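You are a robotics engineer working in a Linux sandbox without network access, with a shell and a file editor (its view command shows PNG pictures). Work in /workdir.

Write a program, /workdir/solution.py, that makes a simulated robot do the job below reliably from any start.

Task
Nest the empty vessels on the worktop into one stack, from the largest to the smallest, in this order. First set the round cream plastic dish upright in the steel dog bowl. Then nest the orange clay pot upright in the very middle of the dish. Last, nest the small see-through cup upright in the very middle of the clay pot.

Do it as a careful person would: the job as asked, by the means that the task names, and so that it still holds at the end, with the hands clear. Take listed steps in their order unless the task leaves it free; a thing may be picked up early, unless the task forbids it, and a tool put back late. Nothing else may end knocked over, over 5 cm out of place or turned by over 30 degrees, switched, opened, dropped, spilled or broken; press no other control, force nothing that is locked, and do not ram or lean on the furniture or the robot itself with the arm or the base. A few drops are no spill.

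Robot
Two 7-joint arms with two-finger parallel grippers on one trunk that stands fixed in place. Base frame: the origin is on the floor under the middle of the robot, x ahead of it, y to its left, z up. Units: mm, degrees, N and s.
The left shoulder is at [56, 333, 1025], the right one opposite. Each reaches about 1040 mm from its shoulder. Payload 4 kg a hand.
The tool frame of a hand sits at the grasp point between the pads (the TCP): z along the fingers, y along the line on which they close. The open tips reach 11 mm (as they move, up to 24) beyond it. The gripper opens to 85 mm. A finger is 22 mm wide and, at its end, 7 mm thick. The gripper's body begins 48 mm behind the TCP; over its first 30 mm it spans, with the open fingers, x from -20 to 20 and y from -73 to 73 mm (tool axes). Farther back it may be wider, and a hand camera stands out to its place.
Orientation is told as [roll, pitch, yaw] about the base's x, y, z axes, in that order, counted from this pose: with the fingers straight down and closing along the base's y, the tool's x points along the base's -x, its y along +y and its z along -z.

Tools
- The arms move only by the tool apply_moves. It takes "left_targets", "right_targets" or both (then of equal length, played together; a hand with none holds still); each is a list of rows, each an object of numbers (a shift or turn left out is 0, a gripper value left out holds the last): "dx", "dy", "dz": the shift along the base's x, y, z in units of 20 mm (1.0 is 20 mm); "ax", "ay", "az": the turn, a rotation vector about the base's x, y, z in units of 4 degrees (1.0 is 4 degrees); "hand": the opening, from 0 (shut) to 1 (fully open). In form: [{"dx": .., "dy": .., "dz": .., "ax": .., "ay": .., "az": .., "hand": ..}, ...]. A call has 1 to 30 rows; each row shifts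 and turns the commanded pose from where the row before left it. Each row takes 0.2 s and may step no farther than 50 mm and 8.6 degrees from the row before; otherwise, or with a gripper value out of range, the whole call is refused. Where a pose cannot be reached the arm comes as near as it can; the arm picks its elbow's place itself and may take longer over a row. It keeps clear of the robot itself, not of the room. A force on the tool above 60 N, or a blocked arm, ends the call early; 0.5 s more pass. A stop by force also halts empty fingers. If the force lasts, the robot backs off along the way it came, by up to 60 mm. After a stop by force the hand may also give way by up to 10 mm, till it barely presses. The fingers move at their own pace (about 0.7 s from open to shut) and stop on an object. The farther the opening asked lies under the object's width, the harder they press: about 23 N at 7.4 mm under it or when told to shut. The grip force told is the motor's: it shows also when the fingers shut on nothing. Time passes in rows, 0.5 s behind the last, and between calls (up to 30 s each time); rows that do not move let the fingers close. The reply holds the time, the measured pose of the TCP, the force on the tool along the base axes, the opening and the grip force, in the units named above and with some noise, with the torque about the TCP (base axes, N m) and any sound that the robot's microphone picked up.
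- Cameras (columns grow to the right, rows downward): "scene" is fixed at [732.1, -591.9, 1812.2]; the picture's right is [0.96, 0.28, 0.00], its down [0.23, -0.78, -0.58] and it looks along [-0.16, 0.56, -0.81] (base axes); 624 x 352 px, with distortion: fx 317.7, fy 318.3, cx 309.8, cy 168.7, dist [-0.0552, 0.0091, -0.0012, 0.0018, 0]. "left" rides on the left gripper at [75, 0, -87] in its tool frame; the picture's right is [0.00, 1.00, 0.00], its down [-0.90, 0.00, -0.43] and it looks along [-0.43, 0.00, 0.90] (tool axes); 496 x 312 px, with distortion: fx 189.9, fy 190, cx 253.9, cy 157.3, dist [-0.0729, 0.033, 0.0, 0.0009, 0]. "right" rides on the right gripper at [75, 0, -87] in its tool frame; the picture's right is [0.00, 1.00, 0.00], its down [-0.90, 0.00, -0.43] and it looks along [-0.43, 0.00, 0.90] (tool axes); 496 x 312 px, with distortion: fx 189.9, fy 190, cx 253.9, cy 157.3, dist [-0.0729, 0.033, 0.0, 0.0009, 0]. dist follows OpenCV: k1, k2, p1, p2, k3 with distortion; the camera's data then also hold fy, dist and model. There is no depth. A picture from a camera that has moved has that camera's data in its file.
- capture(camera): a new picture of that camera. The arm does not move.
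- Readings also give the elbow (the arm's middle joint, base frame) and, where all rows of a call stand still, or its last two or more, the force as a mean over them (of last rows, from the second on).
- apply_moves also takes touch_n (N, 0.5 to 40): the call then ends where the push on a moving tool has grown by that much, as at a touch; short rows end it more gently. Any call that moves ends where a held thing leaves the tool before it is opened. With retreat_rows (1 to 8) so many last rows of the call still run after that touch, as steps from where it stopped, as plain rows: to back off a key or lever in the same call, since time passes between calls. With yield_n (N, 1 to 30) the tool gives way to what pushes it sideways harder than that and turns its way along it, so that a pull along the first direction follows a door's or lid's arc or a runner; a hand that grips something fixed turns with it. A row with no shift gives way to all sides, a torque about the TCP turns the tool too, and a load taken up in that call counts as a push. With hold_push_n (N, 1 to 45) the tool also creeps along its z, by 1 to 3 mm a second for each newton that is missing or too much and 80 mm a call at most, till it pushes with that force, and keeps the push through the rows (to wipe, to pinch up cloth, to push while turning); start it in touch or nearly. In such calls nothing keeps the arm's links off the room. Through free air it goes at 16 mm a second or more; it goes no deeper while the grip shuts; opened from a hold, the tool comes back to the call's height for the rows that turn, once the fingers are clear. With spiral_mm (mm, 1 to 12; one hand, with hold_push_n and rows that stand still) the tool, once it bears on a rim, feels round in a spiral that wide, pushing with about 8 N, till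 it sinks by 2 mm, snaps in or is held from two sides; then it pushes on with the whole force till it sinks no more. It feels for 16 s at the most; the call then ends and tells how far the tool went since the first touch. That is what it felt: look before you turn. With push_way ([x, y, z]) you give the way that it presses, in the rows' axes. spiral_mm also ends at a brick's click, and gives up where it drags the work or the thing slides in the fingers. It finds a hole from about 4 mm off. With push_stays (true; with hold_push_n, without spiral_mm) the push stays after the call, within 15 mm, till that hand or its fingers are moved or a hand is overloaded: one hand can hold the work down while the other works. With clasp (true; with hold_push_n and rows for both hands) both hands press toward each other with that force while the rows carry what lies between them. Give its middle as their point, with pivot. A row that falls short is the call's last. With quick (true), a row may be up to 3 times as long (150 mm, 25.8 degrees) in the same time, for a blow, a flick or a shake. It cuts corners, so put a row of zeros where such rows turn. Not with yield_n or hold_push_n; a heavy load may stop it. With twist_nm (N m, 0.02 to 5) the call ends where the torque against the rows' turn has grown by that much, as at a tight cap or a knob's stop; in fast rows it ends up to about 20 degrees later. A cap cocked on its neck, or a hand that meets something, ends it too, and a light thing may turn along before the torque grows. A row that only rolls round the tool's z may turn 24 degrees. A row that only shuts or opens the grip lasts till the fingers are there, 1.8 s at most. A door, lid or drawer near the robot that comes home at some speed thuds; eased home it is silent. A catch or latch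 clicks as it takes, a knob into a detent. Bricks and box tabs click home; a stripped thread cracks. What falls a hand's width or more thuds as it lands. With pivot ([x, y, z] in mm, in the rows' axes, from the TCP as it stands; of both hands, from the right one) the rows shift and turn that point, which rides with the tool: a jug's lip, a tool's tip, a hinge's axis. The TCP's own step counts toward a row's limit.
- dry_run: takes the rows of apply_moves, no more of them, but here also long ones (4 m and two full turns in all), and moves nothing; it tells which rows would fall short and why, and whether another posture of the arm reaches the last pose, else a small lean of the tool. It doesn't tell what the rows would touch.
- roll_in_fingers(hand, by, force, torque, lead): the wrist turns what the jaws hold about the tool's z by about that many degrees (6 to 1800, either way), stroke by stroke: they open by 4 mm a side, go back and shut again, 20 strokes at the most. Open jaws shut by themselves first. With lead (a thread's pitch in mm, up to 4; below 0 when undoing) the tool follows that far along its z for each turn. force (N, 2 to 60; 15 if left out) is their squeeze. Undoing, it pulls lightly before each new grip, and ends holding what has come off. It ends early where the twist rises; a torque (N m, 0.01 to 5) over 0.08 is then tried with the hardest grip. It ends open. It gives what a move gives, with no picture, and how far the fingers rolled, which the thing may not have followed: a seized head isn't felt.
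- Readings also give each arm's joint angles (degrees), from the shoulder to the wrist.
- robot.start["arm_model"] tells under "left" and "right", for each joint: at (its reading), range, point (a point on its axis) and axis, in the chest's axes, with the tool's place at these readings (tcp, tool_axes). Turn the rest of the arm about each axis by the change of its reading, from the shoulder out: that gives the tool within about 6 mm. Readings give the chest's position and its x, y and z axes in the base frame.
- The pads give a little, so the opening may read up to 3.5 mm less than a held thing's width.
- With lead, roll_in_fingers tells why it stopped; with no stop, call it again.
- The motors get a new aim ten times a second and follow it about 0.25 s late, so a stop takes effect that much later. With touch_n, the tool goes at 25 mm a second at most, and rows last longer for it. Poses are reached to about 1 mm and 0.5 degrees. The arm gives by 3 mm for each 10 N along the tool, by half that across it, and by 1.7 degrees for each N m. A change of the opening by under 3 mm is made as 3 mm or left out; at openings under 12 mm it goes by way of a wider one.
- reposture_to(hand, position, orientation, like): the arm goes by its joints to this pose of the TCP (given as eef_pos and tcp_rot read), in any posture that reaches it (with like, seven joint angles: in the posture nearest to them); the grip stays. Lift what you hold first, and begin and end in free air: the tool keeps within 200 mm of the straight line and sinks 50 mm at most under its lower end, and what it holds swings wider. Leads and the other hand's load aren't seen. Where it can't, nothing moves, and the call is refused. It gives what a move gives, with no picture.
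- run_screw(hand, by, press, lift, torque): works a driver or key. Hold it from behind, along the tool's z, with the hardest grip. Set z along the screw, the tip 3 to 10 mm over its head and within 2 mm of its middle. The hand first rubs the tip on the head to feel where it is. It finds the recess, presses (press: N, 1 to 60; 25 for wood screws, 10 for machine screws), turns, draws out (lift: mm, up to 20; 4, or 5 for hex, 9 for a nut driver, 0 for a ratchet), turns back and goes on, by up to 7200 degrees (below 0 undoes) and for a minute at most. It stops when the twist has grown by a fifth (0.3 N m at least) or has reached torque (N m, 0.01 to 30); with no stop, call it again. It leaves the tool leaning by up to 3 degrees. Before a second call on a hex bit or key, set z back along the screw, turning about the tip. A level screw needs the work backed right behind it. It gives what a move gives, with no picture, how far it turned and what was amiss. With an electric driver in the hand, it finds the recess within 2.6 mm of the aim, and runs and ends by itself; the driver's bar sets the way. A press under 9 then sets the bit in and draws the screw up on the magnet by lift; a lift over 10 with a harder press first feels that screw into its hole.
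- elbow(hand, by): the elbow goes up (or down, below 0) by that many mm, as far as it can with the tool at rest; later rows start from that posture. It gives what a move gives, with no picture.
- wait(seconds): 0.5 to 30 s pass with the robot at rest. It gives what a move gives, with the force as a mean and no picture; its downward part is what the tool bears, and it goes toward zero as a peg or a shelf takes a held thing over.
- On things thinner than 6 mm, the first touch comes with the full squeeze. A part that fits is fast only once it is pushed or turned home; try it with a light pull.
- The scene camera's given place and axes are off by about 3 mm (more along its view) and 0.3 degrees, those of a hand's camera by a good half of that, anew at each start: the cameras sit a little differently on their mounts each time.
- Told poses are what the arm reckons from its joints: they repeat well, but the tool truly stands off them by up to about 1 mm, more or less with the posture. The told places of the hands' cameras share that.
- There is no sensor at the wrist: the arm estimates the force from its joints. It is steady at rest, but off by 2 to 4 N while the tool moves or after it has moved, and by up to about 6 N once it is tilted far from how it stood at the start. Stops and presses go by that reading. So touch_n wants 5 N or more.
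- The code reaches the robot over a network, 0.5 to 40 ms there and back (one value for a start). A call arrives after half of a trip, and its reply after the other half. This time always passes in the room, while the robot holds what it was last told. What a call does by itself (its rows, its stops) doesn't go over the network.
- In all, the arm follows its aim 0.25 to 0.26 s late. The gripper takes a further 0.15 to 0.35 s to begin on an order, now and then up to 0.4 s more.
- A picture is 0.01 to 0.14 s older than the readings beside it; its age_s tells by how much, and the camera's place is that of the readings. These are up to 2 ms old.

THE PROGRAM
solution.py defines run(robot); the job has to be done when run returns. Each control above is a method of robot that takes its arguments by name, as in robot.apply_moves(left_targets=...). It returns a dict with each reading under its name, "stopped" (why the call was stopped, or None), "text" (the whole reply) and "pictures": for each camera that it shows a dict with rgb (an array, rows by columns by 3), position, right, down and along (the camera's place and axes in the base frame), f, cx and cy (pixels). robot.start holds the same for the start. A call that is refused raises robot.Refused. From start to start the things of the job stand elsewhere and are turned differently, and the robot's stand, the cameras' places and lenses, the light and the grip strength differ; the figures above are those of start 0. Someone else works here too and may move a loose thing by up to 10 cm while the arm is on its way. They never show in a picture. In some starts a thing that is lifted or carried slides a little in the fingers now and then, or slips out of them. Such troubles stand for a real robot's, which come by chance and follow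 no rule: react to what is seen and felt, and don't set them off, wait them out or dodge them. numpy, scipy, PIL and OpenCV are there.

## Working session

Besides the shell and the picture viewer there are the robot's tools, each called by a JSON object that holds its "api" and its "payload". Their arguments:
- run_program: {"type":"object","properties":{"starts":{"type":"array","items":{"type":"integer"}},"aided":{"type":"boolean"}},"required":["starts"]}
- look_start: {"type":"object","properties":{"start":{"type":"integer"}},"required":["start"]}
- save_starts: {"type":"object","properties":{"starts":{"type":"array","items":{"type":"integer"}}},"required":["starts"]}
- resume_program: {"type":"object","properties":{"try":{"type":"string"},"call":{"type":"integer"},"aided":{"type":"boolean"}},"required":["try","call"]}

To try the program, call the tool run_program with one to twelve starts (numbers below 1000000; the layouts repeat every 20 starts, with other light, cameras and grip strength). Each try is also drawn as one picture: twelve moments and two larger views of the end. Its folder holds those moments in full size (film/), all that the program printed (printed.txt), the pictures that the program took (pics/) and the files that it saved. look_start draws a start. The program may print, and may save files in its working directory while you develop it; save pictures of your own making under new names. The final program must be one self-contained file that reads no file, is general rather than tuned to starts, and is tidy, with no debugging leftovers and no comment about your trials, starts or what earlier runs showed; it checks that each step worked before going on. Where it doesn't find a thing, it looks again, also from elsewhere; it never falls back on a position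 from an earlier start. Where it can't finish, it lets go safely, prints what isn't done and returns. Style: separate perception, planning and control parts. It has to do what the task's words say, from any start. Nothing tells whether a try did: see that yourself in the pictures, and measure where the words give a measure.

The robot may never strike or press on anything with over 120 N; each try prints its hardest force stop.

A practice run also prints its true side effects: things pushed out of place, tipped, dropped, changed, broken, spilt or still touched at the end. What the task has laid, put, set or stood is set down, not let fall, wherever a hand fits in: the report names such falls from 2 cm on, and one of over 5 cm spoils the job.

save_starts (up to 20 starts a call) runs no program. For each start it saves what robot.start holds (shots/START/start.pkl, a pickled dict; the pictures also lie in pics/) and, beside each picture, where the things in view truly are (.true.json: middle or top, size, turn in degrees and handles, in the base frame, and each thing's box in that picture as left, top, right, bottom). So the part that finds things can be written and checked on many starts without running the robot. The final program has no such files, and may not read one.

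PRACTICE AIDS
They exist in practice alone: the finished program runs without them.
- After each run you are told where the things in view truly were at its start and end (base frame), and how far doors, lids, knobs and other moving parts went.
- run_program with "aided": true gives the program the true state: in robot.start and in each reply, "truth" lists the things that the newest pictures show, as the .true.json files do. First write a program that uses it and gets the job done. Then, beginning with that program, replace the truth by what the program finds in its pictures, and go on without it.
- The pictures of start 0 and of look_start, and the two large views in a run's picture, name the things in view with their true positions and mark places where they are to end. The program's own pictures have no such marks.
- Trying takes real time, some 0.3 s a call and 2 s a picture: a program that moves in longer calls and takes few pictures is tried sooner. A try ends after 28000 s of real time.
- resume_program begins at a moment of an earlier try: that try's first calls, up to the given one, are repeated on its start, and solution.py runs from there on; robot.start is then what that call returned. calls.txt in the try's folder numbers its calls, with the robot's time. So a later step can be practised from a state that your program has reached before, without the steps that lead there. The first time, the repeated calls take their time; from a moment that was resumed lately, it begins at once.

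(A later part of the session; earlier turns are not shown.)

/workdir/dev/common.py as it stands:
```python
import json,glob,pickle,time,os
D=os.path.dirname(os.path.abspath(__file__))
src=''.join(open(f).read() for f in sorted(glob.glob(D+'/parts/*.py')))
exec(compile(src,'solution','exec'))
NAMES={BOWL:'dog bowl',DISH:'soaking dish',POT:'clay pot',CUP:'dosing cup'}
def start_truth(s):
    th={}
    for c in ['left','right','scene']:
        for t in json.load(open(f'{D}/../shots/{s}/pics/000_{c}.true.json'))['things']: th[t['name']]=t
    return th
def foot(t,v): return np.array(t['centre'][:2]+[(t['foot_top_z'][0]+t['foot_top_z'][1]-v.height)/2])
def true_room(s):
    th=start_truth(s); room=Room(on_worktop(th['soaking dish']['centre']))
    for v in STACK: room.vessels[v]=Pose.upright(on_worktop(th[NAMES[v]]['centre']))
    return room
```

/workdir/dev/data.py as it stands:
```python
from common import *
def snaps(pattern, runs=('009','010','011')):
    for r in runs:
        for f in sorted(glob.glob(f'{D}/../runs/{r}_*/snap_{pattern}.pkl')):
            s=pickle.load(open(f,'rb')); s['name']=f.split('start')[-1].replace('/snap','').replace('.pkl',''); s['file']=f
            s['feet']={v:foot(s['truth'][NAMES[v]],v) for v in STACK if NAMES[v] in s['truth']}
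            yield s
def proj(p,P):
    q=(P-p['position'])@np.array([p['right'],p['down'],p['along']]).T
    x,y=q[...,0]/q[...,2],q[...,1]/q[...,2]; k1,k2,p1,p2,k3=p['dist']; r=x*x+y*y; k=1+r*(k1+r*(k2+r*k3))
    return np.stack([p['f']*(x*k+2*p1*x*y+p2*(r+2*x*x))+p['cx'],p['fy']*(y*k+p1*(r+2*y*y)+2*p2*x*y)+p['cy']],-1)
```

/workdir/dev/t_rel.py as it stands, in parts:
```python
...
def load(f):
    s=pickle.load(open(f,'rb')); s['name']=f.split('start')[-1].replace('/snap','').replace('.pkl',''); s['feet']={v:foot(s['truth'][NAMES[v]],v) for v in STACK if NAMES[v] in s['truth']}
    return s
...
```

```bash
cd /workdir/dev; cat parts/40_control* parts/50_job*
```

```text
# ----------------------------------------------------------------------------------------------
# Control
# ----------------------------------------------------------------------------------------------

class Setback(Exception):
    """A step did not go as planned; the job looks again and plans anew."""


class Arms:
    """Moves the hands and keeps their newest readings."""

    def __init__(self, robot):
        self.robot = robot
        self.readings = robot.start
        self.mounts = {hand: (0.0, np.zeros(3)) for hand in SHOULDER}

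    def pose(self, hand):
        turn = Rotation.from_euler("xyz", self.readings[hand + "_tcp_rot"], degrees=True)
        return Pose(np.array(self.readings[hand + "_eef_pos"], float), turn.as_matrix() @ FINGERS_DOWN)

    def width(self, hand):
        return float(self.readings[hand + "_width"])

    def view(self, camera):
        """A new view. With open fingers, it also tells better where a hand's camera sits."""
        picture = self.robot.capture(camera=camera)["pictures"][camera]
        if camera not in SHOULDER:
            return View(picture)
        tool, opening = self.pose(camera), self.width(camera)
        if opening > FULL_OPENING - 5:
            clarity, error = mount_error(View(picture), tool, opening)
            if clarity > max(self.mounts[camera][0], LIKELY):
                self.mounts[camera] = clarity, error
        return View(picture, [tool.points(hull) for hull in finger_hulls(opening)], self.mounts[camera][1])

    def _play(self, hand, rows, **limits):
        self.readings = self.robot.apply_moves(**{hand + "_targets": rows}, **limits)
        return self.readings["stopped"]

    def follow(self, hand, poses, step=30.0, touch=None):
        """Go straight from pose to pose. Returns why the move was stopped, or None."""
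        way = between([self.pose(hand)] + list(poses), step, 7.0)
        rows = []
        for start, end in zip(way, way[1:]):
            values = np.append((end.at - start.at) / 20, turn_between(start.axes, end.axes) / 4)
            rows.append(dict(zip(("dx", "dy", "dz", "ax", "ay", "az"), map(float, values))))
        for first in range(0, len(rows), 30):
            stopped = self._play(hand, rows[first:first + 30], **({"touch_n": touch} if touch else {}))
            if stopped:
                return stopped
        return None

    def miss(self, hand, pose):
        """How far the tool is from a pose, with a degree counting as 2 mm."""
        now = self.pose(hand)
        return max(np.linalg.norm(now.at - pose.at), 2 * np.linalg.norm(turn_between(now.axes, pose.axes)))

    def move(self, hand, poses, step=30.0, touch=None, within=4.0):
        """Like follow, but it has to arrive."""
        stopped = self.follow(hand, poses, step, touch)
        for _ in range(2):
            if not stopped and self.miss(hand, poses[-1]) > within:
                stopped = self.follow(hand, poses[-1:], step, touch)
        if stopped or self.miss(hand, poses[-1]) > within + 3:
            raise Setback(f"the {hand} hand did not arrive: {stopped or 'it fell short'}")

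    def shift(self, hand, by, **manner):
        self.move(hand, [self.pose(hand).shifted(by)], **manner)

    def raise_elbow(self, hand):
        """Bring up an elbow that stands out to the side, where it could swing against the wall."""
        _, pitch, swivel, *_ = self.readings[hand + "_joint angles"]
        if abs(np.sin(np.radians(pitch)) * np.sin(np.radians(swivel))) > 0.2:
            with suppress(self.robot.Refused):
                self.readings = self.robot.elbow(hand=hand, by=80)

    def swing(self, hand, pose):
        """Go through free air into the elbow-up posture for a pose."""
        self.raise_elbow(hand)
        joints = postures(hand, pose.at, pose.axes)[0]
        angles = Rotation.from_matrix(pose.axes @ FINGERS_DOWN).as_euler("xyz", degrees=True)
        try:
            self.readings = self.robot.reposture_to(
                hand=hand, position=pose.at.tolist(), orientation=angles.tolist(), like=joints.tolist())
        except self.robot.Refused as refusal:
            raise Setback(f"the {hand} arm found no way: {refusal}") from refusal
        if self.readings["stopped"] or self.miss(hand, pose) > 10:
            raise Setback(f"the {hand} arm was held up: {self.readings['stopped']}")

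    def rise(self, hand):
        """Go straight up and inward into free air."""
        way_out = gate(hand, self.pose(hand))
        if self.miss(hand, way_out) > 15:
            self.follow(hand, [way_out])

    def park(self, hand):
        if self.miss(hand, parking(hand)) > 20:
            self.rise(hand)
            self.swing(hand, parking(hand))

    def come_over(self, hand, pose):
        """Park the other hand and bring this one to the gate of a pose, with its camera measured in."""
        self.park(other_hand(hand))
        self.rise(hand)
        self.swing(hand, gate(hand, pose))
        if self.mounts[hand][0] < SURE:
            self.set_opening(hand, FULL_OPENING)
            self.view(hand)

    def set_opening(self, hand, opening):
        if abs(opening - self.width(hand)) > 1:
            self._play(hand, [{"hand": opening / FULL_OPENING}] * 2)


# ----------------------------------------------------------------------------------------------
# The job
# ----------------------------------------------------------------------------------------------

ROUNDS = 24


class Scout:
    """Looks at the worktop, from the scene camera and with the hands, and keeps the room up to date."""

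    def __init__(self, arms):
        self.arms = arms
        self.room = Room(np.array([750.0, 270.0, WORKTOP_Z]))
        self.knows_corner = False
        self.looks = []  # the tool axes of this round's looks from above

    def view_from_above(self, target, distance):
        look = plan_look(self.room, target, distance)
        if look is None:
            raise Setback("no hand gets its camera over the place")
        hand, tool = look
        self.looks.append(tool.axes)
        self.arms.come_over(hand, tool)
        self.arms.set_opening(hand, FULL_OPENING)
        self.arms.move(hand, [tool])
        return self.arms.view(hand)

    def views_of_worktop(self, guess):
        """Views from high up, one after the other: over a guess, if any, then all along the worktop."""
        targets = [np.array([560.0, y, WORKTOP_Z]) for y in (-250, 100)]
        for target in ([] if guess is None else [guess.at]) + targets:
            with suppress(Setback):
                yield self.view_from_above(on_worktop(target), 340)

    def note(self, view, measured, watched=()):
        """Measure some vessels anew and watch whether others have been moved, as far as they are in
        sight. Returns those that ought to show and do not."""
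        missing = []
        for vessel in (*measured, *watched):
            pose = self.room.vessels[vessel]
            sight = share_in_sight(view, vessel, pose, self.room.besides(vessel))
            if sight > 0.3:
                fit = track(view, self.room, vessel)
                steep = unit(view.eye - pose.at - vessel.height * UP)[2] > 0.5
                moved = apart(fit.pose.at, pose.at) > 16
                if fit.likeness < (LIKELY if moved else STILL_THERE):
                    missing.append(vessel)
                elif moved or (vessel in measured and steep and fit.likeness * sight > 0.26):
                    self.room.vessels[vessel] = fit.pose
        return missing

    def find_corner(self, scene):
        for view in chain([scene], self.views_of_worktop(None)):
            corner = find_corner(view, self.room.corner, 300)
            if corner is not None:
                self.room.corner, self.knows_corner = corner, True
                return
        raise Setback("the corner with the iron's cord does not show")

    def find(self, vessel, scene):
        """Seek a vessel all over the worktop, and in the bowl if it is not there."""
        known = self.room.vessels.pop(vessel, None)
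        fit = find_on_worktop(scene, self.room, vessel)
        if fit.likeness > LIKELY:
            agrees = known and apart(known.at, fit.pose.at) < 20 and known.axis @ fit.pose.axis > 0.9
            self.room.vessels[vessel] = known if agrees else fit.pose
            return
        for view in self.views_of_worktop(known or fit.pose):
            fit = find_on_worktop(view, self.room, vessel)
            if fit.likeness < SURE and vessel is not BOWL:
                fit = best([fit, find_askew_in_bowl(view, self.room, vessel)])
            if fit.likeness > LIKELY:
                self.room.vessels[vessel] = fit.pose
                return
        raise Setback(f"the {vessel.name} is nowhere to be seen")

    def inspect_stack(self):
        """Look into the bowl from straight above. Returns the vessels that stand in it in their order."""
        view = self.view_from_above(self.room.vessels[BOWL].at + BOWL.height * UP, 230)
        if self.note(view, [BOWL]):
            raise Setback("the dog bowl is not where it was")
        stack = [BOWL]
        for vessel in STACK[1:]:
            fit = find_nested(view, self.room, vessel, stack[-1])
            if fit.likeness < LIKELY:
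                break
            self.room.vessels[vessel] = fit.pose
            stack.append(vessel)
        return stack

    def survey(self):
        """Find all the vessels. Returns those that are stacked, from the bowl up."""
        self.looks.clear()
        for hand in SHOULDER:
            self.arms.park(hand)
        scene = self.arms.view("scene")
        if not self.knows_corner:
            self.find_corner(scene)
        self.find(BOWL, scene)
        stack = self.inspect_stack()
        seen_from_afar = search_around(scene, BOWL, self.room.vessels[BOWL], {}, 28)
        if seen_from_afar.likeness > LIKELY:
            scene.eye += self.room.vessels[BOWL].at - seen_from_afar.pose.at
        for vessel in (POT, CUP, DISH):
            if vessel not in stack:
                self.find(vessel, scene)
        return stack

    def look_closely(self, vessel):
        """Measure a vessel and what is around it from above, before a step is planned for it."""
        view = self.view_from_above(vessel.middle(self.room.vessels[vessel]), 270)
        corner = find_corner(view, self.room.corner, 30)
        if corner is not None:
            self.room.corner = corner
        loose = [other for other in STACK[1:] if other is vessel or not self.room.is_in_bowl(other)]
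        if vessel in self.note(view, loose):
            del self.room.vessels[vessel]
            raise Setback(f"the {vessel.name} is not where it seemed to be")


class Handler:
    """Carries out one planned step with one hand, looking before it acts and after."""

    def __init__(self, scout, step):
        self.scout, self.arms, self.room, self.step = scout, scout.arms, scout.room, step
        self.hand, self.vessel = step.hand, step.vessel
        self.hold = None  # the tool in the vessel's frame while the hand holds it

    @property
    def pose(self):
        return self.arms.pose(self.hand) @ self.hold.inverse() if self.hold else self.room.vessels[self.vessel]

    def look(self, *measure):
        """Follow up the vessels in the hand's view, and measure the held one and those named, but for the
        bowl, which is too wide for so near a view. Returns those that ought to show and do not."""
        view = self.arms.view(self.hand)
        if self.hold:
            self.room.vessels[self.vessel] = self.pose
            fit = track_held(view, self.room, self.vessel)
            if fit.likeness < STILL_HELD:
                raise Setback(f"the {self.vessel.name} is not where the hand should hold it")
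            self.room.vessels[self.vessel] = fit.pose
            self.hold = fit.pose.inverse() @ self.arms.pose(self.hand)
        free = [vessel for vessel in STACK if not (self.hold and vessel is self.vessel)]
        measured = [vessel for vessel in free if vessel in measure and vessel is not BOWL]
        return self.scout.note(view, measured, [vessel for vessel in free if vessel not in measured])

    def reach_in(self, entry, opening):
        """Bring the fingers to a pose in the vessel's frame, following the vessel on the way."""
        planned = self.pose
        self.scout.looks.append((planned @ entry).axes)
        self.arms.come_over(self.hand, (planned @ entry).backed(2 * APPROACH))
        self.arms.set_opening(self.hand, opening)
        self.arms.move(self.hand, [(planned @ entry).backed(2 * APPROACH)])
        self.look(self.vessel)
        for _ in range(3):
            aimed, tool = self.pose, self.pose @ entry
            if apart(planned.at, aimed.at) > 20 or entry_gap(self.room, self.vessel, tool.at, tool.axes, opening) < -4:
                raise Setback(f"the {self.vessel.name} or something near it has been moved")
            self.arms.move(self.hand, [tool.backed(APPROACH)])
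            if self.vessel not in self.look(self.vessel) and apart(aimed.at, self.pose.at) < 5:
                break
        else:
            raise Setback(f"the {self.vessel.name} does not show where it was")
        aimed = self.pose
        self.arms.move(self.hand, [aimed @ entry], touch=8)
        self.look(self.vessel)
        if apart(aimed.at, self.pose.at) > 8:
            raise Setback(f"the {self.vessel.name} is not at the fingers")

    def back_out(self):
        self.arms.follow(self.hand, [self.arms.pose(self.hand).backed(2 * APPROACH)])

    def drag(self):
        shift = self.step.shift
        try:
            self.reach_in(self.step.entry, 0)
            self.arms.shift(self.hand, shift + Drag.PLAY * unit(shift), step=10)
            self.room.vessels[self.vessel] = self.pose.shifted(shift)
            self.arms.shift(self.hand, -Drag.PLAY * unit(shift), step=10)
        finally:
            self.back_out()

    def grip(self):
        grasp = self.step.grasp
        self.arms.set_opening(self.hand, grasp.tight)
        if not grasp.widths[0] <= self.arms.width(self.hand) <= grasp.widths[1]:
            self.arms.set_opening(self.hand, grasp.release)
            raise Setback(f"the fingers missed the wall of the {self.vessel.name}")
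        self.hold = self.pose.inverse() @ self.arms.pose(self.hand)
        self.room.fallen.add(self.vessel)

    def let_go(self, height):
        """Open the fingers; the vessel is taken to stand at this height."""
        self.room.vessels[self.vessel], self.hold = Pose.upright(np.append(self.pose.at[:2], height)), None
        self.arms.set_opening(self.hand, self.step.grasp.release)

    def move_foot(self, place, **manner):
        self.arms.shift(self.hand, place - self.pose.at, **manner)

    def lift(self):
        self.look()
        self.move_foot(hover_over(self.room, self.vessel, self.pose.at), step=8)
        self.look()

    def carry(self, places, turn=0.0):
        """Bring the vessel upright over the first of these places that there is a way to."""
        for place in places:
            goal = carry_ends(self.room, replace(self.step, rest=place, turn=turn))[1]
            way = plan_carry(self.room, self.step, self.hold, self.pose, goal)
            if way:
                self.arms.move(self.hand, way, step=20)
                return
        raise Setback(f"there is no free way for the {self.vessel.name}")

    def line_up(self, below):
        """Hover over the very middle of the vessel below."""
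        for _ in range(3):
            if below in self.look(below):
                raise Setback(f"the {below.name} does not show under the {self.vessel.name}")
            floor = self.room.floor_of(below)
            if apart(self.pose.at, floor) < 15:
                self.move_foot(hover_over(self.room, self.vessel, floor), within=1)
                return
            self.carry([floor])
        raise Setback(f"the {below.name} does not stay under the {self.vessel.name}")

    def sink(self, height):
        """Go down till the vessel bears on something, or to a little under this height."""
        self.arms.follow(self.hand, [self.arms.pose(self.hand).shifted((height - 2 - self.pose.at[2]) * UP)], 3, 6)

    def set_down(self, height):
        """Lower the vessel till it bears on what lies at this height, and let it go."""
        for _ in range(2):
            if self.pose.at[2] > height + 2:
                self.sink(height)
        if self.pose.at[2] > height + SLIDE:
            raise Setback(f"the {self.vessel.name} caught on something on its way down")
        self.let_go(height)
        self.room.fallen.discard(self.vessel)

    def lower_into(self, below):
        floor = self.room.floor_of(below)
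        self.move_foot(floor + LOW * UP, touch=8, within=1.5)
        if below not in self.look(below) and apart(self.room.floor_of(below), floor) < 5:
            floor = self.room.floor_of(below)
        self.move_foot(np.append(floor[:2], self.pose.at[2]), within=1)
        self.set_down(floor[2])

    def centre(self, below):
        """See where the vessel has settled, and set it over by as much as it stands off the middle."""
        for _ in range(3):
            missing = self.look(self.vessel, below)
            floor = self.room.floor_of(below)
            off = floor - self.pose.at
            if {self.vessel, below} & set(missing) or not OFF_MIDDLE[self.vessel] / 2 < np.linalg.norm(off) < 20:
                return
            too_high = self.arms.pose(self.hand).at[2] - (self.pose @ self.step.grasp.tool).at[2]
            if too_high > 3:
                self.arms.shift(self.hand, -too_high * UP, touch=8)
            self.grip()
            for by in (5 * UP, off):
                self.arms.shift(self.hand, by, step=3, within=1)
            self.set_down(floor[2])

    def put_down_safely(self):
        """After a setback, stand what the hand still holds on the nearest free place of the worktop."""
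        try:
            self.lift()
            self.carry(self.room.free_places(self.vessel)[:30])
            self.set_down(WORKTOP_Z)
        except Setback:
            if self.arms.width(self.hand) >= self.step.grasp.widths[0]:
                self.sink(WORKTOP_Z)
            self.let_go(WORKTOP_Z)

    def transfer(self):
        step = self.step
        try:
            self.reach_in(step.grasp.tool, step.grasp.loose)
            self.grip()
            if step.below is None:
                self.lift()
                self.carry([step.rest], step.turn)
                self.set_down(WORKTOP_Z)
                return
            if apart(self.pose.at, step.rest) > 20:
                self.lift()
                self.carry([step.rest], step.turn)
                self.line_up(step.below)
            self.lower_into(step.below)
            if self.vessel is POT:
                self.centre(step.below)
        finally:
            if self.hold:
                self.put_down_safely()
            self.back_out()


def work_on(scout, stack, amiss):
    """Do one step for the first of these vessels that a step can be planned for."""
    for vessel in amiss:
        if vessel not in stack:
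            scout.look_closely(vessel)
        step = plan_step(scout.room, stack, vessel)
        if isinstance(step, Drag):
            Handler(scout, step).drag()
        elif step:
            Handler(scout, step).transfer()
        if step:
            return
    raise Setback(f"no way to get at the {amiss[-1].name} is found")


def run(robot):
    arms = Arms(robot)
    scout = Scout(arms)
    room, amiss = scout.room, STACK[1:]
    for number in range(ROUNDS + 1):
        try:
            stack = scout.survey()
            amiss = faults(room, stack, 1 + number / ROUNDS)
            if not amiss or number == ROUNDS:
                break
            work_on(scout, stack, amiss)
            room.failed.clear()
        except Setback as setback:
            print(f"Looking again: {setback}.")
            room.failed += scout.looks
    for hand in SHOULDER:
        with suppress(Setback):
            arms.park(hand)
    if amiss:
        print(f"Not done: the {amiss[0].name} and what goes into it are not nested as asked.")
    else:
        print("The stack is complete.")
```

```bash
cd /workdir/dev; cat spy_tail.py sab_tail.py summ.py ed.py; cat belief.py
```

```text
# ---- dev only: logging wrapper
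import pickle, time, builtins, sys as _sys
def log(*a):
    with open('log.txt','a') as f: builtins.print(*a,file=f)
def print(*a):
    log('!!',*a)
NAMES={BOWL:'dog bowl',DISH:'soaking dish',POT:'clay pot',CUP:'dosing cup'}
def _where():
    f=_sys._getframe(2); names=[]
    while f:
        n=f.f_code.co_name
        if n in ('survey','inspect_stack','look_closely','find','find_corner','reach_in','grip','carry','line_up','lower_into','put_down_safely','sink','lift','centre','come_over','drag','back_out'): names.append(n)
        f=f.f_back
    return names[0] if names else ''
class Spy:
    def __init__(s,robot):
        s.r=robot; s.start=robot.start; s.Refused=robot.Refused; s.T={}; s.n=0; s.last=robot.start; s.eat(robot.start)
    def eat(s,r):
        if 'time' in r: s.last=r
        for t in r.get('truth',[]):
            if t['name'] in NAMES.values():
                o=s.T.get(t['name'])
                if not o or np.abs(np.array(o['centre'])-t['centre']).max()>1.5 or abs(o['tilt']-t['tilt'])>1: log('      *',t['name'],[int(v) for v in t['centre']],'tilt',t['tilt'],t['foot_top_z'])
                s.T[t['name']]=t
    def __getattr__(s,name):
        def f(**kw):
            r=getattr(s.r,name)(**kw); w=_where()
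            if name=='capture':
                pickle.dump(dict(pic=r['pictures'][kw['camera']],cam=kw['camera'],tag=w,truth={**s.T,**{t['name']:t for t in r.get('truth',[])}},mounts=dict(SC[0].arms.mounts),room=(SC[0].room.corner,{v.name:(p.at,p.axes) for v,p in SC[0].room.vessels.items()}),readings={k:v for k,v in s.last.items() if k not in('pictures','truth','arm_model')}),open('snap_%03d_%s_%s.pkl'%(s.n,kw['camera'],w),'wb')); log('  snap',s.n,kw['camera'],w); s.n+=1
            elif name!='dry_run':
                h=kw.get('hand') or ('left' if 'left_targets' in kw else 'right')
                log('  t%.1f'%r['time'],w,name[:4],h[0],np.round(r[h+'_eef_pos']).astype(int),'F',r[h+'_force'],'w',r[h+'_width'],(r['stopped'] or '')[:70],{k:v for k,v in r.items() if 'short' in k or 'sound' in k or 'hear' in k} or '')
            for l in r.get('text','').split('\n'):
                if 'leant' in l: log('!! LEANT',l)
            s.eat(r); return r
        return f
SC=[]
def _wrap(name):
    g=globals()[name]
    def f(view,room,vessel,*a):
        was=room.vessels.get(vessel); r=g(view,room,vessel,*a)
        if r.pose is not None: log('      ',name,vessel.name,'%.2f'%r.likeness,r.pose.at.round(1),'tilt %.0f'%r.pose.tilt,'d %.1f'%apart(was.at,r.pose.at) if was else '')
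        return r
    globals()[name]=f
for _n in ('track','track_held','find_nested','find_on_worktop','find_askew_in_bowl'): _wrap(_n)
_hinit=Handler.__init__
def _init(self,scout,step):
    _hinit(self,scout,step)
    if isinstance(step,Drag): log('== DRAG',step.vessel.name,step.hand,step.shift.round(),'corner',scout.room.corner)
    else: log('== MOVE',step.vessel.name,step.hand,'lean %.0f'%(180-(self.pose@step.grasp.tool).tilt),'turn',step.turn,self.pose.at.round(),'->',step.rest.round(),step.below and step.below.name)
Handler.__init__=_init
_grip=Handler.grip
def _grip2(self):
    if _sys._getframe(1).f_code.co_name=='centre': log('++ regrip',(self.room.floor_of(self.step.below)-self.pose.at).round(1))
    _grip(self)
Handler.grip=_grip2
_sinit=Scout.__init__
def _init2(self,arms): _sinit(self,arms); SC.append(self)
Scout.__init__=_init2
_run=run
def run(robot):
    spy=Spy(robot); _run(spy); log('MOUNTS',{h:(round(c,2),e.round(1).tolist()) for h,(c,e) in SC[0].arms.mounts.items()}); log('END',spy.last['time'])
# ---- dev only: let go of each vessel once in mid-carry, to practise recovery
_move=Arms.move; DONE=set(); RNG=[]
def _sab_move(self,hand,poses,step=30.0,touch=None,within=4.0):
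    f=_sys._getframe(1)
    if f.f_code.co_name=='carry':
        H=f.f_locals['self']
        if not RNG: RNG.append(np.random.default_rng(int(abs(self.robot.start['left_joint angles'][0]*10+self.robot.start['right_eef_pos'][1]*100))))
        if H.vessel not in DONE and H.step.below and H.vessel in SAB:
            DONE.add(H.vessel); k=max(3,int(len(poses)*RNG[0].uniform(LO,1.0)))
            way=between([self.pose(hand)]+list(poses[:k]),20,7.0); rows=[]
            for a,b in zip(way,way[1:]): rows.append(dict(zip(("dx","dy","dz","ax","ay","az"),map(float,np.append((b.at-a.at)/20,turn_between(a.axes,b.axes)/4)))))
            rows[max(0,len(rows)-3)]['hand']=H.step.grasp.loose/85
            for i in range(0,len(rows),30): self._play(hand,rows[i:i+30])
            self.set_opening(hand,H.step.grasp.tight)
            log('!! SABOTAGE',H.vessel.name,'height %.0f'%(H.pose.at[2]-910),'from bowl %.0f'%apart(H.pose.at,H.room.vessels[BOWL].at))
            raise Setback('slip')
    return _move(self,hand,poses,step,touch,within)
Arms.move=_sab_move
SAB=(DISH,POT,CUP); LO=0.45; ROUNDS=14
import sys,glob,re,os,ast,numpy as np,collections
for d in sorted(glob.glob('/workdir/runs/'+sys.argv[1]+'_start*'),key=lambda d:int(d.split('start')[1])):
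    if not os.path.exists(d+'/log.txt'): continue
    L=open(d+'/log.txt').read().split('\n'); T={}; steps=[]; low={}; notes=collections.Counter(); mounts=''
    for l in L:
        m=re.match(r'\s+\* (.+?) (\[.*?\]) tilt (\S+) (\[.*\])',l)
        if m: T[m[1]]=(np.array(ast.literal_eval(m[2])),float(m[3]))
        if l.startswith('== '): w=l.split(); steps.append(('d' if w[1]=='DRAG' else {'dish':'D','clay':'P','cup':'C'}[w[2]]+('a' if l.endswith('None') else ''))+('l' if ' left' in l else 'r'))
        if re.match(r'\s+t\S+ centre appl',l) and re.search(r' w (\S+)',l) and steps and not l.rstrip().endswith('x'):
            pass
        if l.startswith('++'): steps[-1]+='+'
        if l.startswith('!!') and 'complete' not in l: steps.append('!'); notes[l[3:130].replace('Looking again: ','')]+=1
        m=re.match(r'\s+(track_held) (.+?) (\d\.\d\d)',l)
        if m: low[m[2][-3:]]=min(low.get(m[2][-3:],1),float(m[3]))
        if l.startswith('MOUNTS'): mounts=' '.join(re.findall(r"\((\d\.\d+),",l))
    N=[float(m[1]) for l in L for m in [re.match(r'\s+find_nested .+? (\d\.\d\d)',l)] if m]
    print(d.split('start')[1],L[-2],' '.join(steps[:20]),'| held',*low.values(),'nest %.2f|%.2f'%(max([x for x in N if x<.42],default=0),min([x for x in N if x>=.42],default=1)),'cal',mounts)
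    for n,c in notes.items(): print('      ',c,n)
def sub(f,a,b,n=1):
    f='/workdir/dev/parts/'+{'h':'00_head','g':'10_geom','r':'15_room','p':'20_perception','l':'30_plan','c':'40_control','j':'50_job'}[f]+'.py'
    s=open(f).read(); assert s.count(a)>=1,(f,a); assert n==0 or s.count(a)==1,('many',a); open(f,'w').write(s.replace(a,b))
from t_rel import *
def bel(f,k=1):
    s=pickle.load(open(f,'rb')); s['name']=f.split('start')[-1].replace('/snap','').replace('.pkl',''); return s
if __name__=='__main__':
    ims=[]; k=int(sys.argv[2])
    for f in sum([sorted(glob.glob(a)) for a in sys.argv[3:]],[]):
        s=bel(f); n=int(f.split('snap_')[1][:3]); nx=glob.glob(os.path.dirname(f)+'/snap_%03d_*'%(n+1)); room=(bel(nx[0]) if nx else s)['room'][1]
        view=view_of(s); P={v:Pose(*room[v.name]) for v in STACK if v.name in room}
        ims.append(draw(s,view,P,k=k))
    grid_out(ims,int(sys.argv[1]))
```

```bash
cd /workdir/dev; python3 summ.py 017 | cut -c1-220; for s in 54 55 57 58 59; do echo "--- $s"; grep -n "SABOTAGE" ../runs/017_start$s/log.txt; done
```

```text
54 END 517.0 dr ! Cal dr Dl ! ! Dr Pr ! ! ! ! ! ! ! ! ! ! ! | held 0.46 0.15 0.13 nest 0.24|0.71 cal 0.6 0.59
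       1 the dish is not at the fingers.
       1 SABOTAGE dish height 79 from bowl 190
       2 slip.
       1 SABOTAGE clay pot height 76 from bowl 44
       8 the clay pot is not where it seemed to be.
       1 Not done: the clay pot and what goes into it are not nested as asked.
55 END 1064.9 ! ! ! ! ! dr Dar ! Dl ! ! Dl Pr ! ! ! ! ! ! ! | held 0.24 0.0 nest 0.20|0.71 cal 0.56 0.54
       3 the corner with the iron's cord does not show.
       2 the dish is not where it seemed to be.
       1 there is no free way for the dish.
       1 SABOTAGE dish height 75 from bowl 108
       2 slip.
       1 SABOTAGE clay pot height 75 from bowl 76
       3 the clay pot is not where it seemed to be.
       1 the clay pot is nowhere to be seen.
       1 Not done: the clay pot and what goes into it are not nested as asked.
56 END 501.3 dr Dr ! ! Dl Pr ! ! ! Pal Pr Cr ! ! Cr | held 0.17 0.09 0.12 nest 0.21|0.66 cal 0.56 0.62
       1 SABOTAGE dish height 75 from bowl 95
       3 slip.
       1 SABOTAGE clay pot height 75 from bowl 124
       1 the clay pot is not where it seemed to be.
       1 SABOTAGE cup height 102 from bowl 151
57 END 643.2 dr Dr ! ! Dr Pr ! ! Cal ! ! ! ! ! ! ! ! ! ! | held 0.19 0.0 0.28 nest 0.19|0.72 cal 0.51 0.61
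       1 SABOTAGE dish height 75 from bowl 127
       2 slip.
       1 SABOTAGE clay pot height 76 from bowl 135
       9 no way to get at the clay pot is found.
       1 Not done: the clay pot and what goes into it are not nested as asked.
58 END 660.1 dr Dl ! ! Dl Pr ! ! Cal ! ! ! ! ! ! ! ! ! ! | held 0.44 0.04 0.4 nest 0.19|0.75 cal 0.62 0.59
       1 SABOTAGE dish height 47 from bowl 484
       1 there is no free way for the dish.
       1 SABOTAGE clay pot height 74 from bowl 137
       1 slip.
       9 no way to get at the clay pot is found.
       1 Not done: the clay pot and what goes into it are not nested as asked.
59 END 777.1 dr Dr ! ! Dr Pr ! ! Dr ! ! ! ! ! ! ! ! ! ! | held 0.46 0.15 nest 0.29|0.71 cal 0.66 0.67
       1 SABOTAGE dish height 48 from bowl 342
       1 there is no free way for the dish.
       1 SABOTAGE clay pot height 75 from bowl 18
       1 slip.
       9 no way to get at the clay pot is found.
       1 Not done: the clay pot and what goes into it are not nested as asked.
--- 54
174:!! SABOTAGE dish height 79 from bowl 190
294:!! SABOTAGE clay pot height 76 from bowl 44
--- 55
374:!! SABOTAGE dish height 75 from bowl 108
526:!! SABOTAGE clay pot height 75 from bowl 76
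--- 57
93:!! SABOTAGE dish height 75 from bowl 127
206:!! SABOTAGE clay pot height 76 from bowl 135
--- 58
99:!! SABOTAGE dish height 47 from bowl 484
216:!! SABOTAGE clay pot height 74 from bowl 137
--- 59
98:!! SABOTAGE dish height 48 from bowl 342
205:!! SABOTAGE clay pot height 75 from bowl 18
```

```bash
cd /workdir/runs; for s in 54 55 57 58 59; do echo "--- $s"; ls 017_start$s | grep -v snap | tr '\n' ' '; ls 017_start$s | grep snap | tail -8 | tr '\n' ' '; grep '\*' 017_start$s/log.txt | tail -4; done; cat ../dev/t_rel.py | head -40
```

```text
--- 54
calls.txt film film.png log.txt pics printed.txt solution.py snap_069_scene_survey.pkl snap_070_right_inspect_stack.pkl snap_071_right_look_closely.pkl snap_072_scene_survey.pkl snap_073_left_inspect_stack.pkl snap_074_left_look_closely.pkl snap_075_scene_survey.pkl snap_076_right_inspect_stack.pkl       * clay pot [403, 22, 951] tilt 0 [910.0, 991.0]
      * clay pot [403, 22, 973] tilt 0 [932.0, 1013.0]
      * soaking dish [421, -189, 938] tilt 0 [914.0, 963.0]
      * clay pot [421, -183, 956] tilt 78 [894.0, 1018.0]
--- 55
calls.txt film film.png log.txt pics printed.txt solution.py snap_126_right_find.pkl snap_127_right_find.pkl snap_128_scene_survey.pkl snap_129_right_find.pkl snap_130_right_inspect_stack.pkl snap_131_right_find.pkl snap_132_right_find.pkl snap_133_left_find.pkl       * clay pot [497, 84, 950] tilt 0 [910.0, 991.0]
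      * clay pot [497, 85, 974] tilt 0 [933.0, 1015.0]
      * clay pot [557, 18, 967] tilt 153 [902.0, 1032.0]
      * clay pot [528, 40, 950] tilt 180 [910.0, 991.0]
--- 57
calls.txt film film.png log.txt pics printed.txt solution.py snap_065_scene_survey.pkl snap_066_right_inspect_stack.pkl snap_067_right_look_closely.pkl snap_068_scene_survey.pkl snap_069_right_inspect_stack.pkl snap_070_right_look_closely.pkl snap_071_scene_survey.pkl snap_072_right_inspect_stack.pkl       * clay pot [785, -82, 947] tilt 80 [882.0, 1012.0]
      * dosing cup [521, 51, 964] tilt 0 [935.0, 994.0]
      * dosing cup [469, 60, 964] tilt 0 [934.0, 993.0]
      * dosing cup [469, 60, 939] tilt 0 [910.0, 968.0]
--- 58
calls.txt film film.png log.txt pics printed.txt solution.py snap_067_scene_survey.pkl snap_068_left_inspect_stack.pkl snap_069_right_look_closely.pkl snap_070_scene_survey.pkl snap_071_right_inspect_stack.pkl snap_072_right_look_closely.pkl snap_073_scene_survey.pkl snap_074_right_inspect_stack.pkl       * clay pot [521, -91, 947] tilt 80 [882.0, 1012.0]
      * dosing cup [591, 61, 964] tilt 1 [935.0, 994.0]
      * dosing cup [657, 171, 963] tilt 1 [933.0, 993.0]
      * dosing cup [658, 171, 939] tilt 0 [910.0, 969.0]
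--- 59
calls.txt film film.png log.txt pics printed.txt solution.py snap_075_right_look_closely.pkl snap_076_scene_survey.pkl snap_077_right_inspect_stack.pkl snap_078_right_find.pkl snap_079_right_look_closely.pkl snap_080_scene_survey.pkl snap_081_right_inspect_stack.pkl snap_082_right_find.pkl       * soaking dish [624, -275, 957] tilt 1 [932.0, 983.0]
      * clay pot [619, -271, 975] tilt 78 [912.0, 1037.0]
      * soaking dish [624, -274, 939] tilt 0 [913.0, 964.0]
      * clay pot [619, -270, 956] tilt 78 [893.0, 1018.0]
from pdev import *
import sys
from multiprocessing import Pool
def load(f):
    s=pickle.load(open(f,'rb')); s['name']=f.split('start')[-1].replace('/snap','').replace('.pkl',''); s['feet']={v:foot(s['truth'][NAMES[v]],v) for v in STACK if NAMES[v] in s['truth']}
    return s
def job(f):
    s=load(f); view=view_of(s); out={}
    for v,z in zip(STACK,(910,914,918,922)):
        if v not in s['feet'] or apart(s['feet'][v],s['feet'][BOWL])>20 or abs(s['feet'][v][2]-z)>1.5: continue
        oth={u:Pose.upright(f) for u,f in s['feet'].items() if u is not v}; p=Pose.upright(np.append(s['feet'][v][:2],z))
        g=places_around(p.at+[2,1,0],20,4); q,sc=search(view,v,g,alike(np.eye(3),g),oth,2.5)
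        out[v.name]=((q.at-p.at)[:2],sc)
    return s['name'],out
if __name__=='__main__':
    F=[f for f in sorted(glob.glob('../runs/01[01]_*/snap_*.pkl')) if f.endswith(('_left.pkl','_leftgate.pkl'))]
    R=Pool(2).map(job,F)
    print(load(F[0])['truth']['clay pot'])
    for a,b in zip(STACK[1:],STACK):
        for tag in ('left','leftgate'):
            d=np.array([np.append(o[a.name][0]-o[b.name][0],o[a.name][0]) for n,o in R if a.name in o and b.name in o and n.endswith(tag)])
            e=np.hypot(d[:,0],d[:,1]); print(a.name,b.name,tag,len(d),'rel %.1f %.1f %.1f'%(np.median(e),np.percentile(e,90),e.max()),'abs %.1f %.1f'%(np.median(np.hypot(d[:,2],d[:,3])),np.hypot(d[:,2],d[:,3]).max()))
    for n,o in R:
        if len(o)==4 and n.endswith('left'): print(n,*['%s %5.1f %5.1f (%.2f) |'%(k[-4:],*v[0],v[1]) for k,v in o.items()])
```

```bash
cd /workdir/dev; cat pdev.py | head -60; cat > show.py <<'EOF'
import sys,glob,pickle,numpy as np,cv2
cols=int(sys.argv[1]); k=float(sys.argv[2]); ims=[]
for a in sys.argv[3:]:
    for f in sorted(glob.glob(a)):
        s=pickle.load(open(f,'rb')); im=np.asarray(s['pic']['rgb'])[...,::-1].copy()
        im=cv2.resize(im,(int(496*k),int(312*k)),interpolation=cv2.INTER_CUBIC)
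        cv2.putText(im,f.split('start')[-1].replace('/snap','').replace('.pkl',''),(4,14),0,.5,(0,0,255),1); ims.append(im)
while len(ims)%cols: ims.append(ims[0]*0)
cv2.imwrite('/tmp/a.png',np.vstack([np.hstack(ims[i:i+cols]) for i in range(0,len(ims),cols)]))
EOF
python3 show.py 3 1.2 '../runs/017_start54/snap_07[46]*' '../runs/017_start55/snap_13[1]*' '../runs/017_start57/snap_070*' '../runs/017_start58/snap_072*' '../runs/017_start59/snap_079*'
```

```text
from data import *
from PIL import Image
def tool_of(s):
    r=s['readings']; h=s['cam']
    return Pose(np.array(r[h+'_eef_pos']),Rotation.from_euler('xyz',r[h+'_tcp_rot'],degrees=True).as_matrix()@FINGERS_DOWN),r[h+'_width']
def view_of(s):
    if s['cam']=='scene': return View(s['pic'])
    t,w=tool_of(s); return View(s['pic'],[t.points(b) for b in finger_hulls(w)])
def draw(s,view,poses,k=2,col=(0,255,0),im=None):
    if im is None:
        im=cv2.resize(s['pic']['rgb'],None,fx=k,fy=k,interpolation=cv2.INTER_CUBIC)
        m=cv2.resize(view.layers[...,3],None,fx=k,fy=k)<0.5; im[m]=im[m]//2+np.uint8([90,0,90])
        cv2.putText(im,s['name'],(3,14),0,0.5,(255,0,255),1)
    for v,p in poses.items():
        c,_,sh=outline(v,p.at[None],p.axes[None],view.eye); uv=(view.project(c[0])+0.5)*k-0.5
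        for i in np.nonzero(sh[0])[0]: cv2.circle(im,uv[i].round().astype(int).tolist(),1,col,-1)
    return im
def grid_out(ims,cols,out='/tmp/a.png'):
    h=max(i.shape[0] for i in ims); w=max(i.shape[1] for i in ims); rows=-(-len(ims)//cols)
    M=np.zeros((rows*h,cols*w,3),np.uint8)
    for k,i in enumerate(ims): M[k//cols*h:k//cols*h+i.shape[0],k%cols*w:k%cols*w+i.shape[1]]=i
    Image.fromarray(M).save(out)
```

View /tmp/a.png

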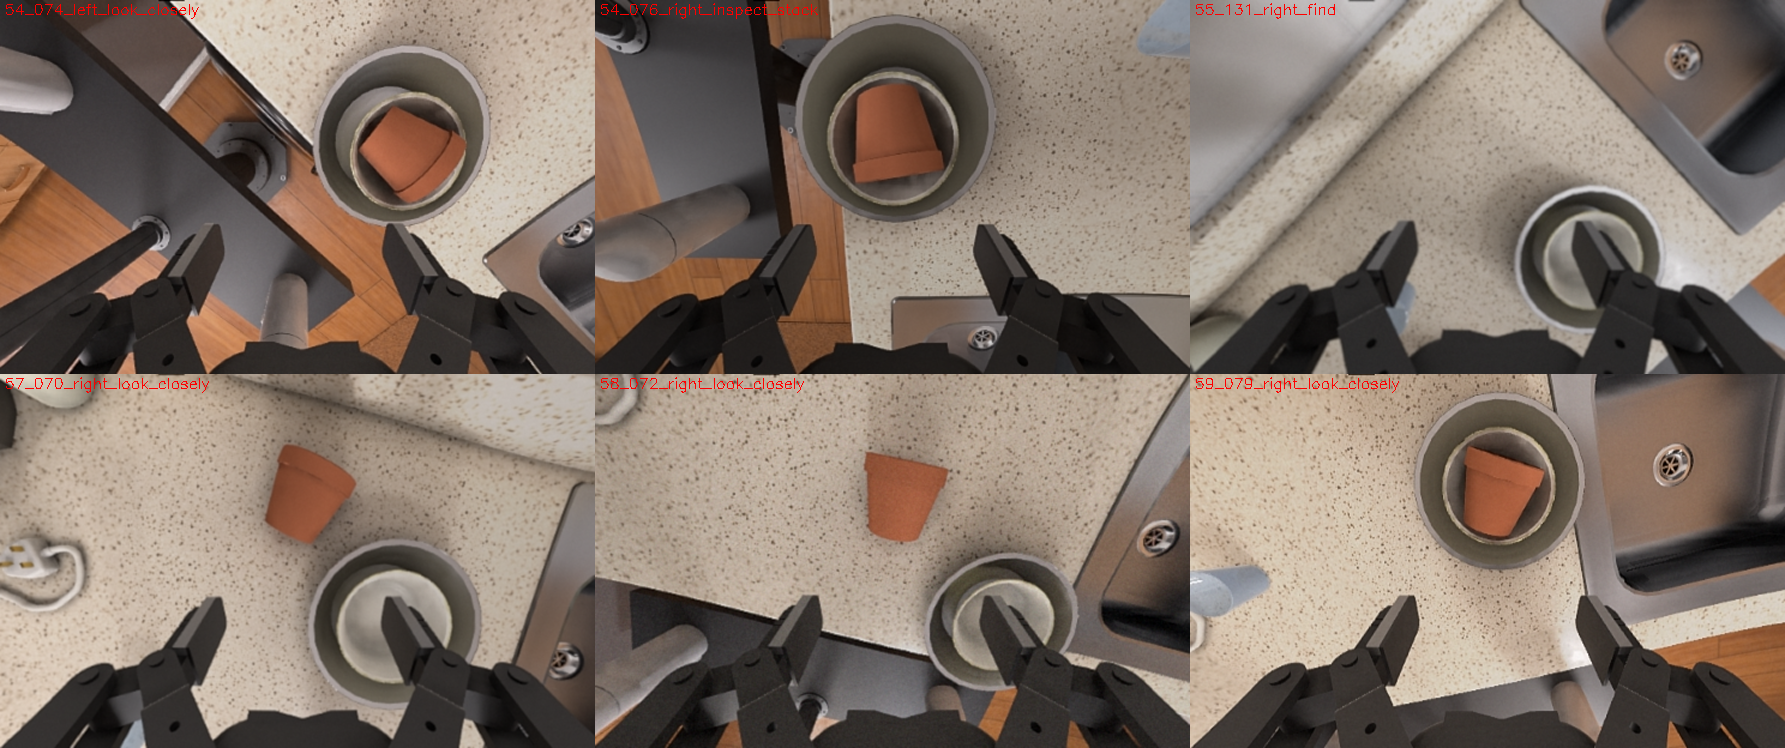

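```bash
cd /workdir/runs; tail -32 017_start54/log.txt | grep -v '  t[0-9]' | cut -c1-130 | head -14; echo; tail -60 017_start59/log.txt | grep -v '  t[0-9]' | cut -c1-130 | head -16; echo; grep -v '  t[0-9]' 017_start55/log.txt | head -48 | cut -c1-120; grep -A3 -B3 "== MOVE clay" 017_start56/log.txt | grep -v '  t[0-9]' | cut -c1-130
```

```text
       find_on_worktop dog bowl 0.74 [ 419.7 -179.8  910. ] tilt 0 
  snap 73 left inspect_stack
       track dog bowl 0.74 [ 425.1 -174.1  910. ] tilt 0 d 3.8
       find_nested dish 0.73 [ 422.6 -188.1  914. ] tilt 0 d 3.5
       find_nested clay pot 0.23 [ 433.2 -173.1  918. ] tilt 0 
       find_on_worktop clay pot 0.45 [ 345.  -122.7  938.5] tilt 79 
       find_on_worktop cup 0.64 [757.6 -81.4 933.2] tilt 81 
  snap 74 left look_closely
       track clay pot 0.06 [ 348.7 -121.5  938.5] tilt 79 d 3.9
!! Looking again: the clay pot is not where it seemed to be.
  snap 75 scene survey
       find_on_worktop dog bowl 0.74 [ 419.7 -179.8  910. ] tilt 0 
  snap 76 right inspect_stack
       track dog bowl 0.73 [ 423.6 -177.3  910. ] tilt 0 d 3.5

       find_on_worktop clay pot 0.19 [ 296.  -129.1  910. ] tilt 0 
  snap 74 right find
       find_on_worktop clay pot 0.10 [ 321.5 -372.2  910. ] tilt 0 
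       find_askew_in_bowl clay pot 0.68 [ 579.1 -248.4  963.2] tilt 84 
       find_on_worktop cup 0.55 [595.5 129.7 910. ] tilt 0 
  snap 75 right look_closely
       track clay pot 0.70 [ 581.4 -248.4  963.2] tilt 84 d 2.3
!! Looking again: no way to get at the clay pot is found.
  snap 76 scene survey
       find_on_worktop dog bowl 0.72 [ 628.  -275.8  910. ] tilt 0 
  snap 77 right inspect_stack
       track dog bowl 0.76 [ 624.9 -274.7  910. ] tilt 0 d 2.6
       find_nested dish 0.71 [ 624.5 -273.9  914. ] tilt 0 d 2.2
       find_nested clay pot 0.27 [ 620.1 -257.4  918. ] tilt 0 d 39.8
       find_on_worktop clay pot 0.19 [285.7 -66.1 938.5] tilt 79 
  snap 78 right find

      * soaking dish [695, 225, 934] tilt 0 [910.0, 959.0]
      * dog bowl [536, -227, 937] tilt 0 [910.0, 965.0]
      * clay pot [500, 84, 950] tilt 0 [910.0, 991.0]
      * dosing cup [677, 15, 939] tilt 0 [910.0, 968.0]
  snap 0 scene survey
  snap 1 right come_over
  snap 2 right find_corner
  snap 3 left come_over
  snap 4 left find_corner
!! Looking again: the corner with the iron's cord does not show.
  snap 5 scene survey
  snap 6 right come_over
  snap 7 right find_corner
  snap 8 left come_over
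  snap 9 left find_corner
!! Looking again: the corner with the iron's cord does not show.
  snap 10 scene survey
  snap 11 right find_corner
  snap 12 right find_corner
!! Looking again: the corner with the iron's cord does not show.
  snap 13 scene survey
  snap 14 right find_corner
  snap 15 left come_over
  snap 16 left find_corner
       find_on_worktop dog bowl 0.19 [ 729.4 -416.3  910. ] tilt 0 
  snap 17 right find
       find_on_worktop dog bowl 0.60 [ 538.2 -229.5  910. ] tilt 0 
  snap 18 right inspect_stack
       track dog bowl 0.58 [ 538.5 -228.4  910. ] tilt 0 d 1.1
       find_nested dish 0.18 [ 538.1 -218.6  914. ] tilt 0 
       find_on_worktop clay pot 0.00 [ 741.5 -221.5  910. ] tilt 0 
  snap 19 right find
       find_on_worktop clay pot 0.71 [499.7  83.7 910. ] tilt 0 
       find_on_worktop cup 0.01 [ 445.5 -386.4  910. ] tilt 0 
  snap 20 right find
       find_on_worktop cup 0.04 [ 623.7 -223.   910. ] tilt 0 
       find_askew_in_bowl cup 0.05 [ 489.9 -160.3  932.6] tilt 20 
  snap 21 right find
       find_on_worktop cup 0.50 [ 290.8 -311.4  933.2] tilt 81 
       find_askew_in_bowl cup 0.16 [ 602.1 -205.8  985.6] tilt 29 
       find_on_worktop dish 0.17 [ 506.5 -383.3  910. ] tilt 0 
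  snap 22 right find
       find_on_worktop dish 0.21 [ 392.6 -147.5  910. ] tilt 0 
       find_askew_in_bowl dish 0.42 [ 531.3 -255.  1007. ] tilt 37 
  snap 23 right look_closely
       track dish 0.36 [ 530.5 -230.9 1007. ] tilt 37 d 24.1
       track clay pot 0.71 [500.2  85.2 910. ] tilt 0 d 1.6
       track cup 0.63 [ 264.4 -327.5  933.2] tilt 81 d 30.9
  snap 29 left look_closely
       track clay pot 0.71 [395.3  23.7 910. ] tilt 0 d 2.1
== MOVE clay pot right lean 0 turn 0.0 [395.  24. 910.] -> [ 577. -221.  918.] dish
--
  snap 41 right look_closely
       track clay pot 0.63 [546.3 -93.3 938.5] tilt 79 d 3.4
== MOVE clay pot left lean 56 turn 15.0 [546. -93. 938.] -> [528. -60. 910.] None
--
  snap 49 left look_closely
       track clay pot 0.69 [530.6 -66.3 910. ] tilt 0 d 6.3
       track cup 0.38 [636.4  99.9 910. ] tilt 0 d 2.4
== MOVE clay pot right lean 0 turn 0.0 [531. -66. 910.] -> [ 582. -227.  918.] dish
```

```bash
cd /workdir/dev; python3 show.py 3 1.2 '../runs/017_start55/snap_00[0-2]*' '../runs/017_start55/snap_00[4-5]*' '../runs/017_start55/snap_009*'; cat data.py | head -40; cat tplan.py
```

```text
from common import *
def snaps(pattern, runs=('009','010','011')):
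    for r in runs:
        for f in sorted(glob.glob(f'{D}/../runs/{r}_*/snap_{pattern}.pkl')):
            s=pickle.load(open(f,'rb')); s['name']=f.split('start')[-1].replace('/snap','').replace('.pkl',''); s['file']=f
            s['feet']={v:foot(s['truth'][NAMES[v]],v) for v in STACK if NAMES[v] in s['truth']}
            yield s
def proj(p,P):
    q=(P-p['position'])@np.array([p['right'],p['down'],p['along']]).T
    x,y=q[...,0]/q[...,2],q[...,1]/q[...,2]; k1,k2,p1,p2,k3=p['dist']; r=x*x+y*y; k=1+r*(k1+r*(k2+r*k3))
    return np.stack([p['f']*(x*k+2*p1*x*y+p2*(r+2*x*x))+p['cx'],p['fy']*(y*k+p1*(r+2*y*y)+2*p2*x*y)+p['cy']],-1)
from common import *
import sys
from multiprocessing import Pool
def job(s):
    room=true_room(s); out=f'{s}: '
    h,tool=plan_look(room,room.vessels[BOWL].at+55*UP,230); out+=f'look {h[0]} {180-tool.tilt:.0f}'
    for v,below in zip(STACK[1:],STACK):
        for _ in range(5):
            t0=time.time(); st=plan_step(room,list(STACK[:STACK.index(v)]),v); dt=time.time()-t0
            if st is None: out+=' | NONE'; break
            if isinstance(st,Drag):
                e=room.vessels[v]@st.entry
                stops=between([e.backed(90),e,e.shifted(st.shift),e.shifted(st.shift).backed(90)],10,5)
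                g=room.gap(*arrays(stops),hand_balls(0),v).min()
                gg=room.gap(*arrays(between([gate(st.hand,stops[0]),stops[0]],10,5)),hand_balls(0),v).min(); out+=f' gate {gg:.0f} cz {e.axes[2,0]:.1f}'
                room.vessels[v]=room.vessels[v].shifted(st.shift)
                out+=f' | drag {st.hand[0]} {np.round(st.shift[:2])} lean {180-e.tilt:.0f} gap {g:.0f} st {strain_along(st.hand,stops):.1f}'
            else:
                way=plan_carry(room,st,st.grasp.tool,*carry_ends(room,st)); z=np.array([(w@st.grasp.tool.inverse()).at[2] for w in way])-910
                out+=f' | {st.vessel.name[-3:]}{"" if st.below else " aside"} {st.hand[0]} L{180-st.grasp.tool.tilt:.0f} T{st.turn:.0f}'
                room.vessels[st.vessel]=Pose.upright(st.rest)
                if st.below:
                    if not plan_step(room,list(STACK[:STACK.index(v)+1]),v): out+=' NOREDO'
                    break
    return out
if __name__=='__main__':
    print('\n'.join(Pool(2).map(job,list(map(int,sys.argv[1:])) or range(20))))
```

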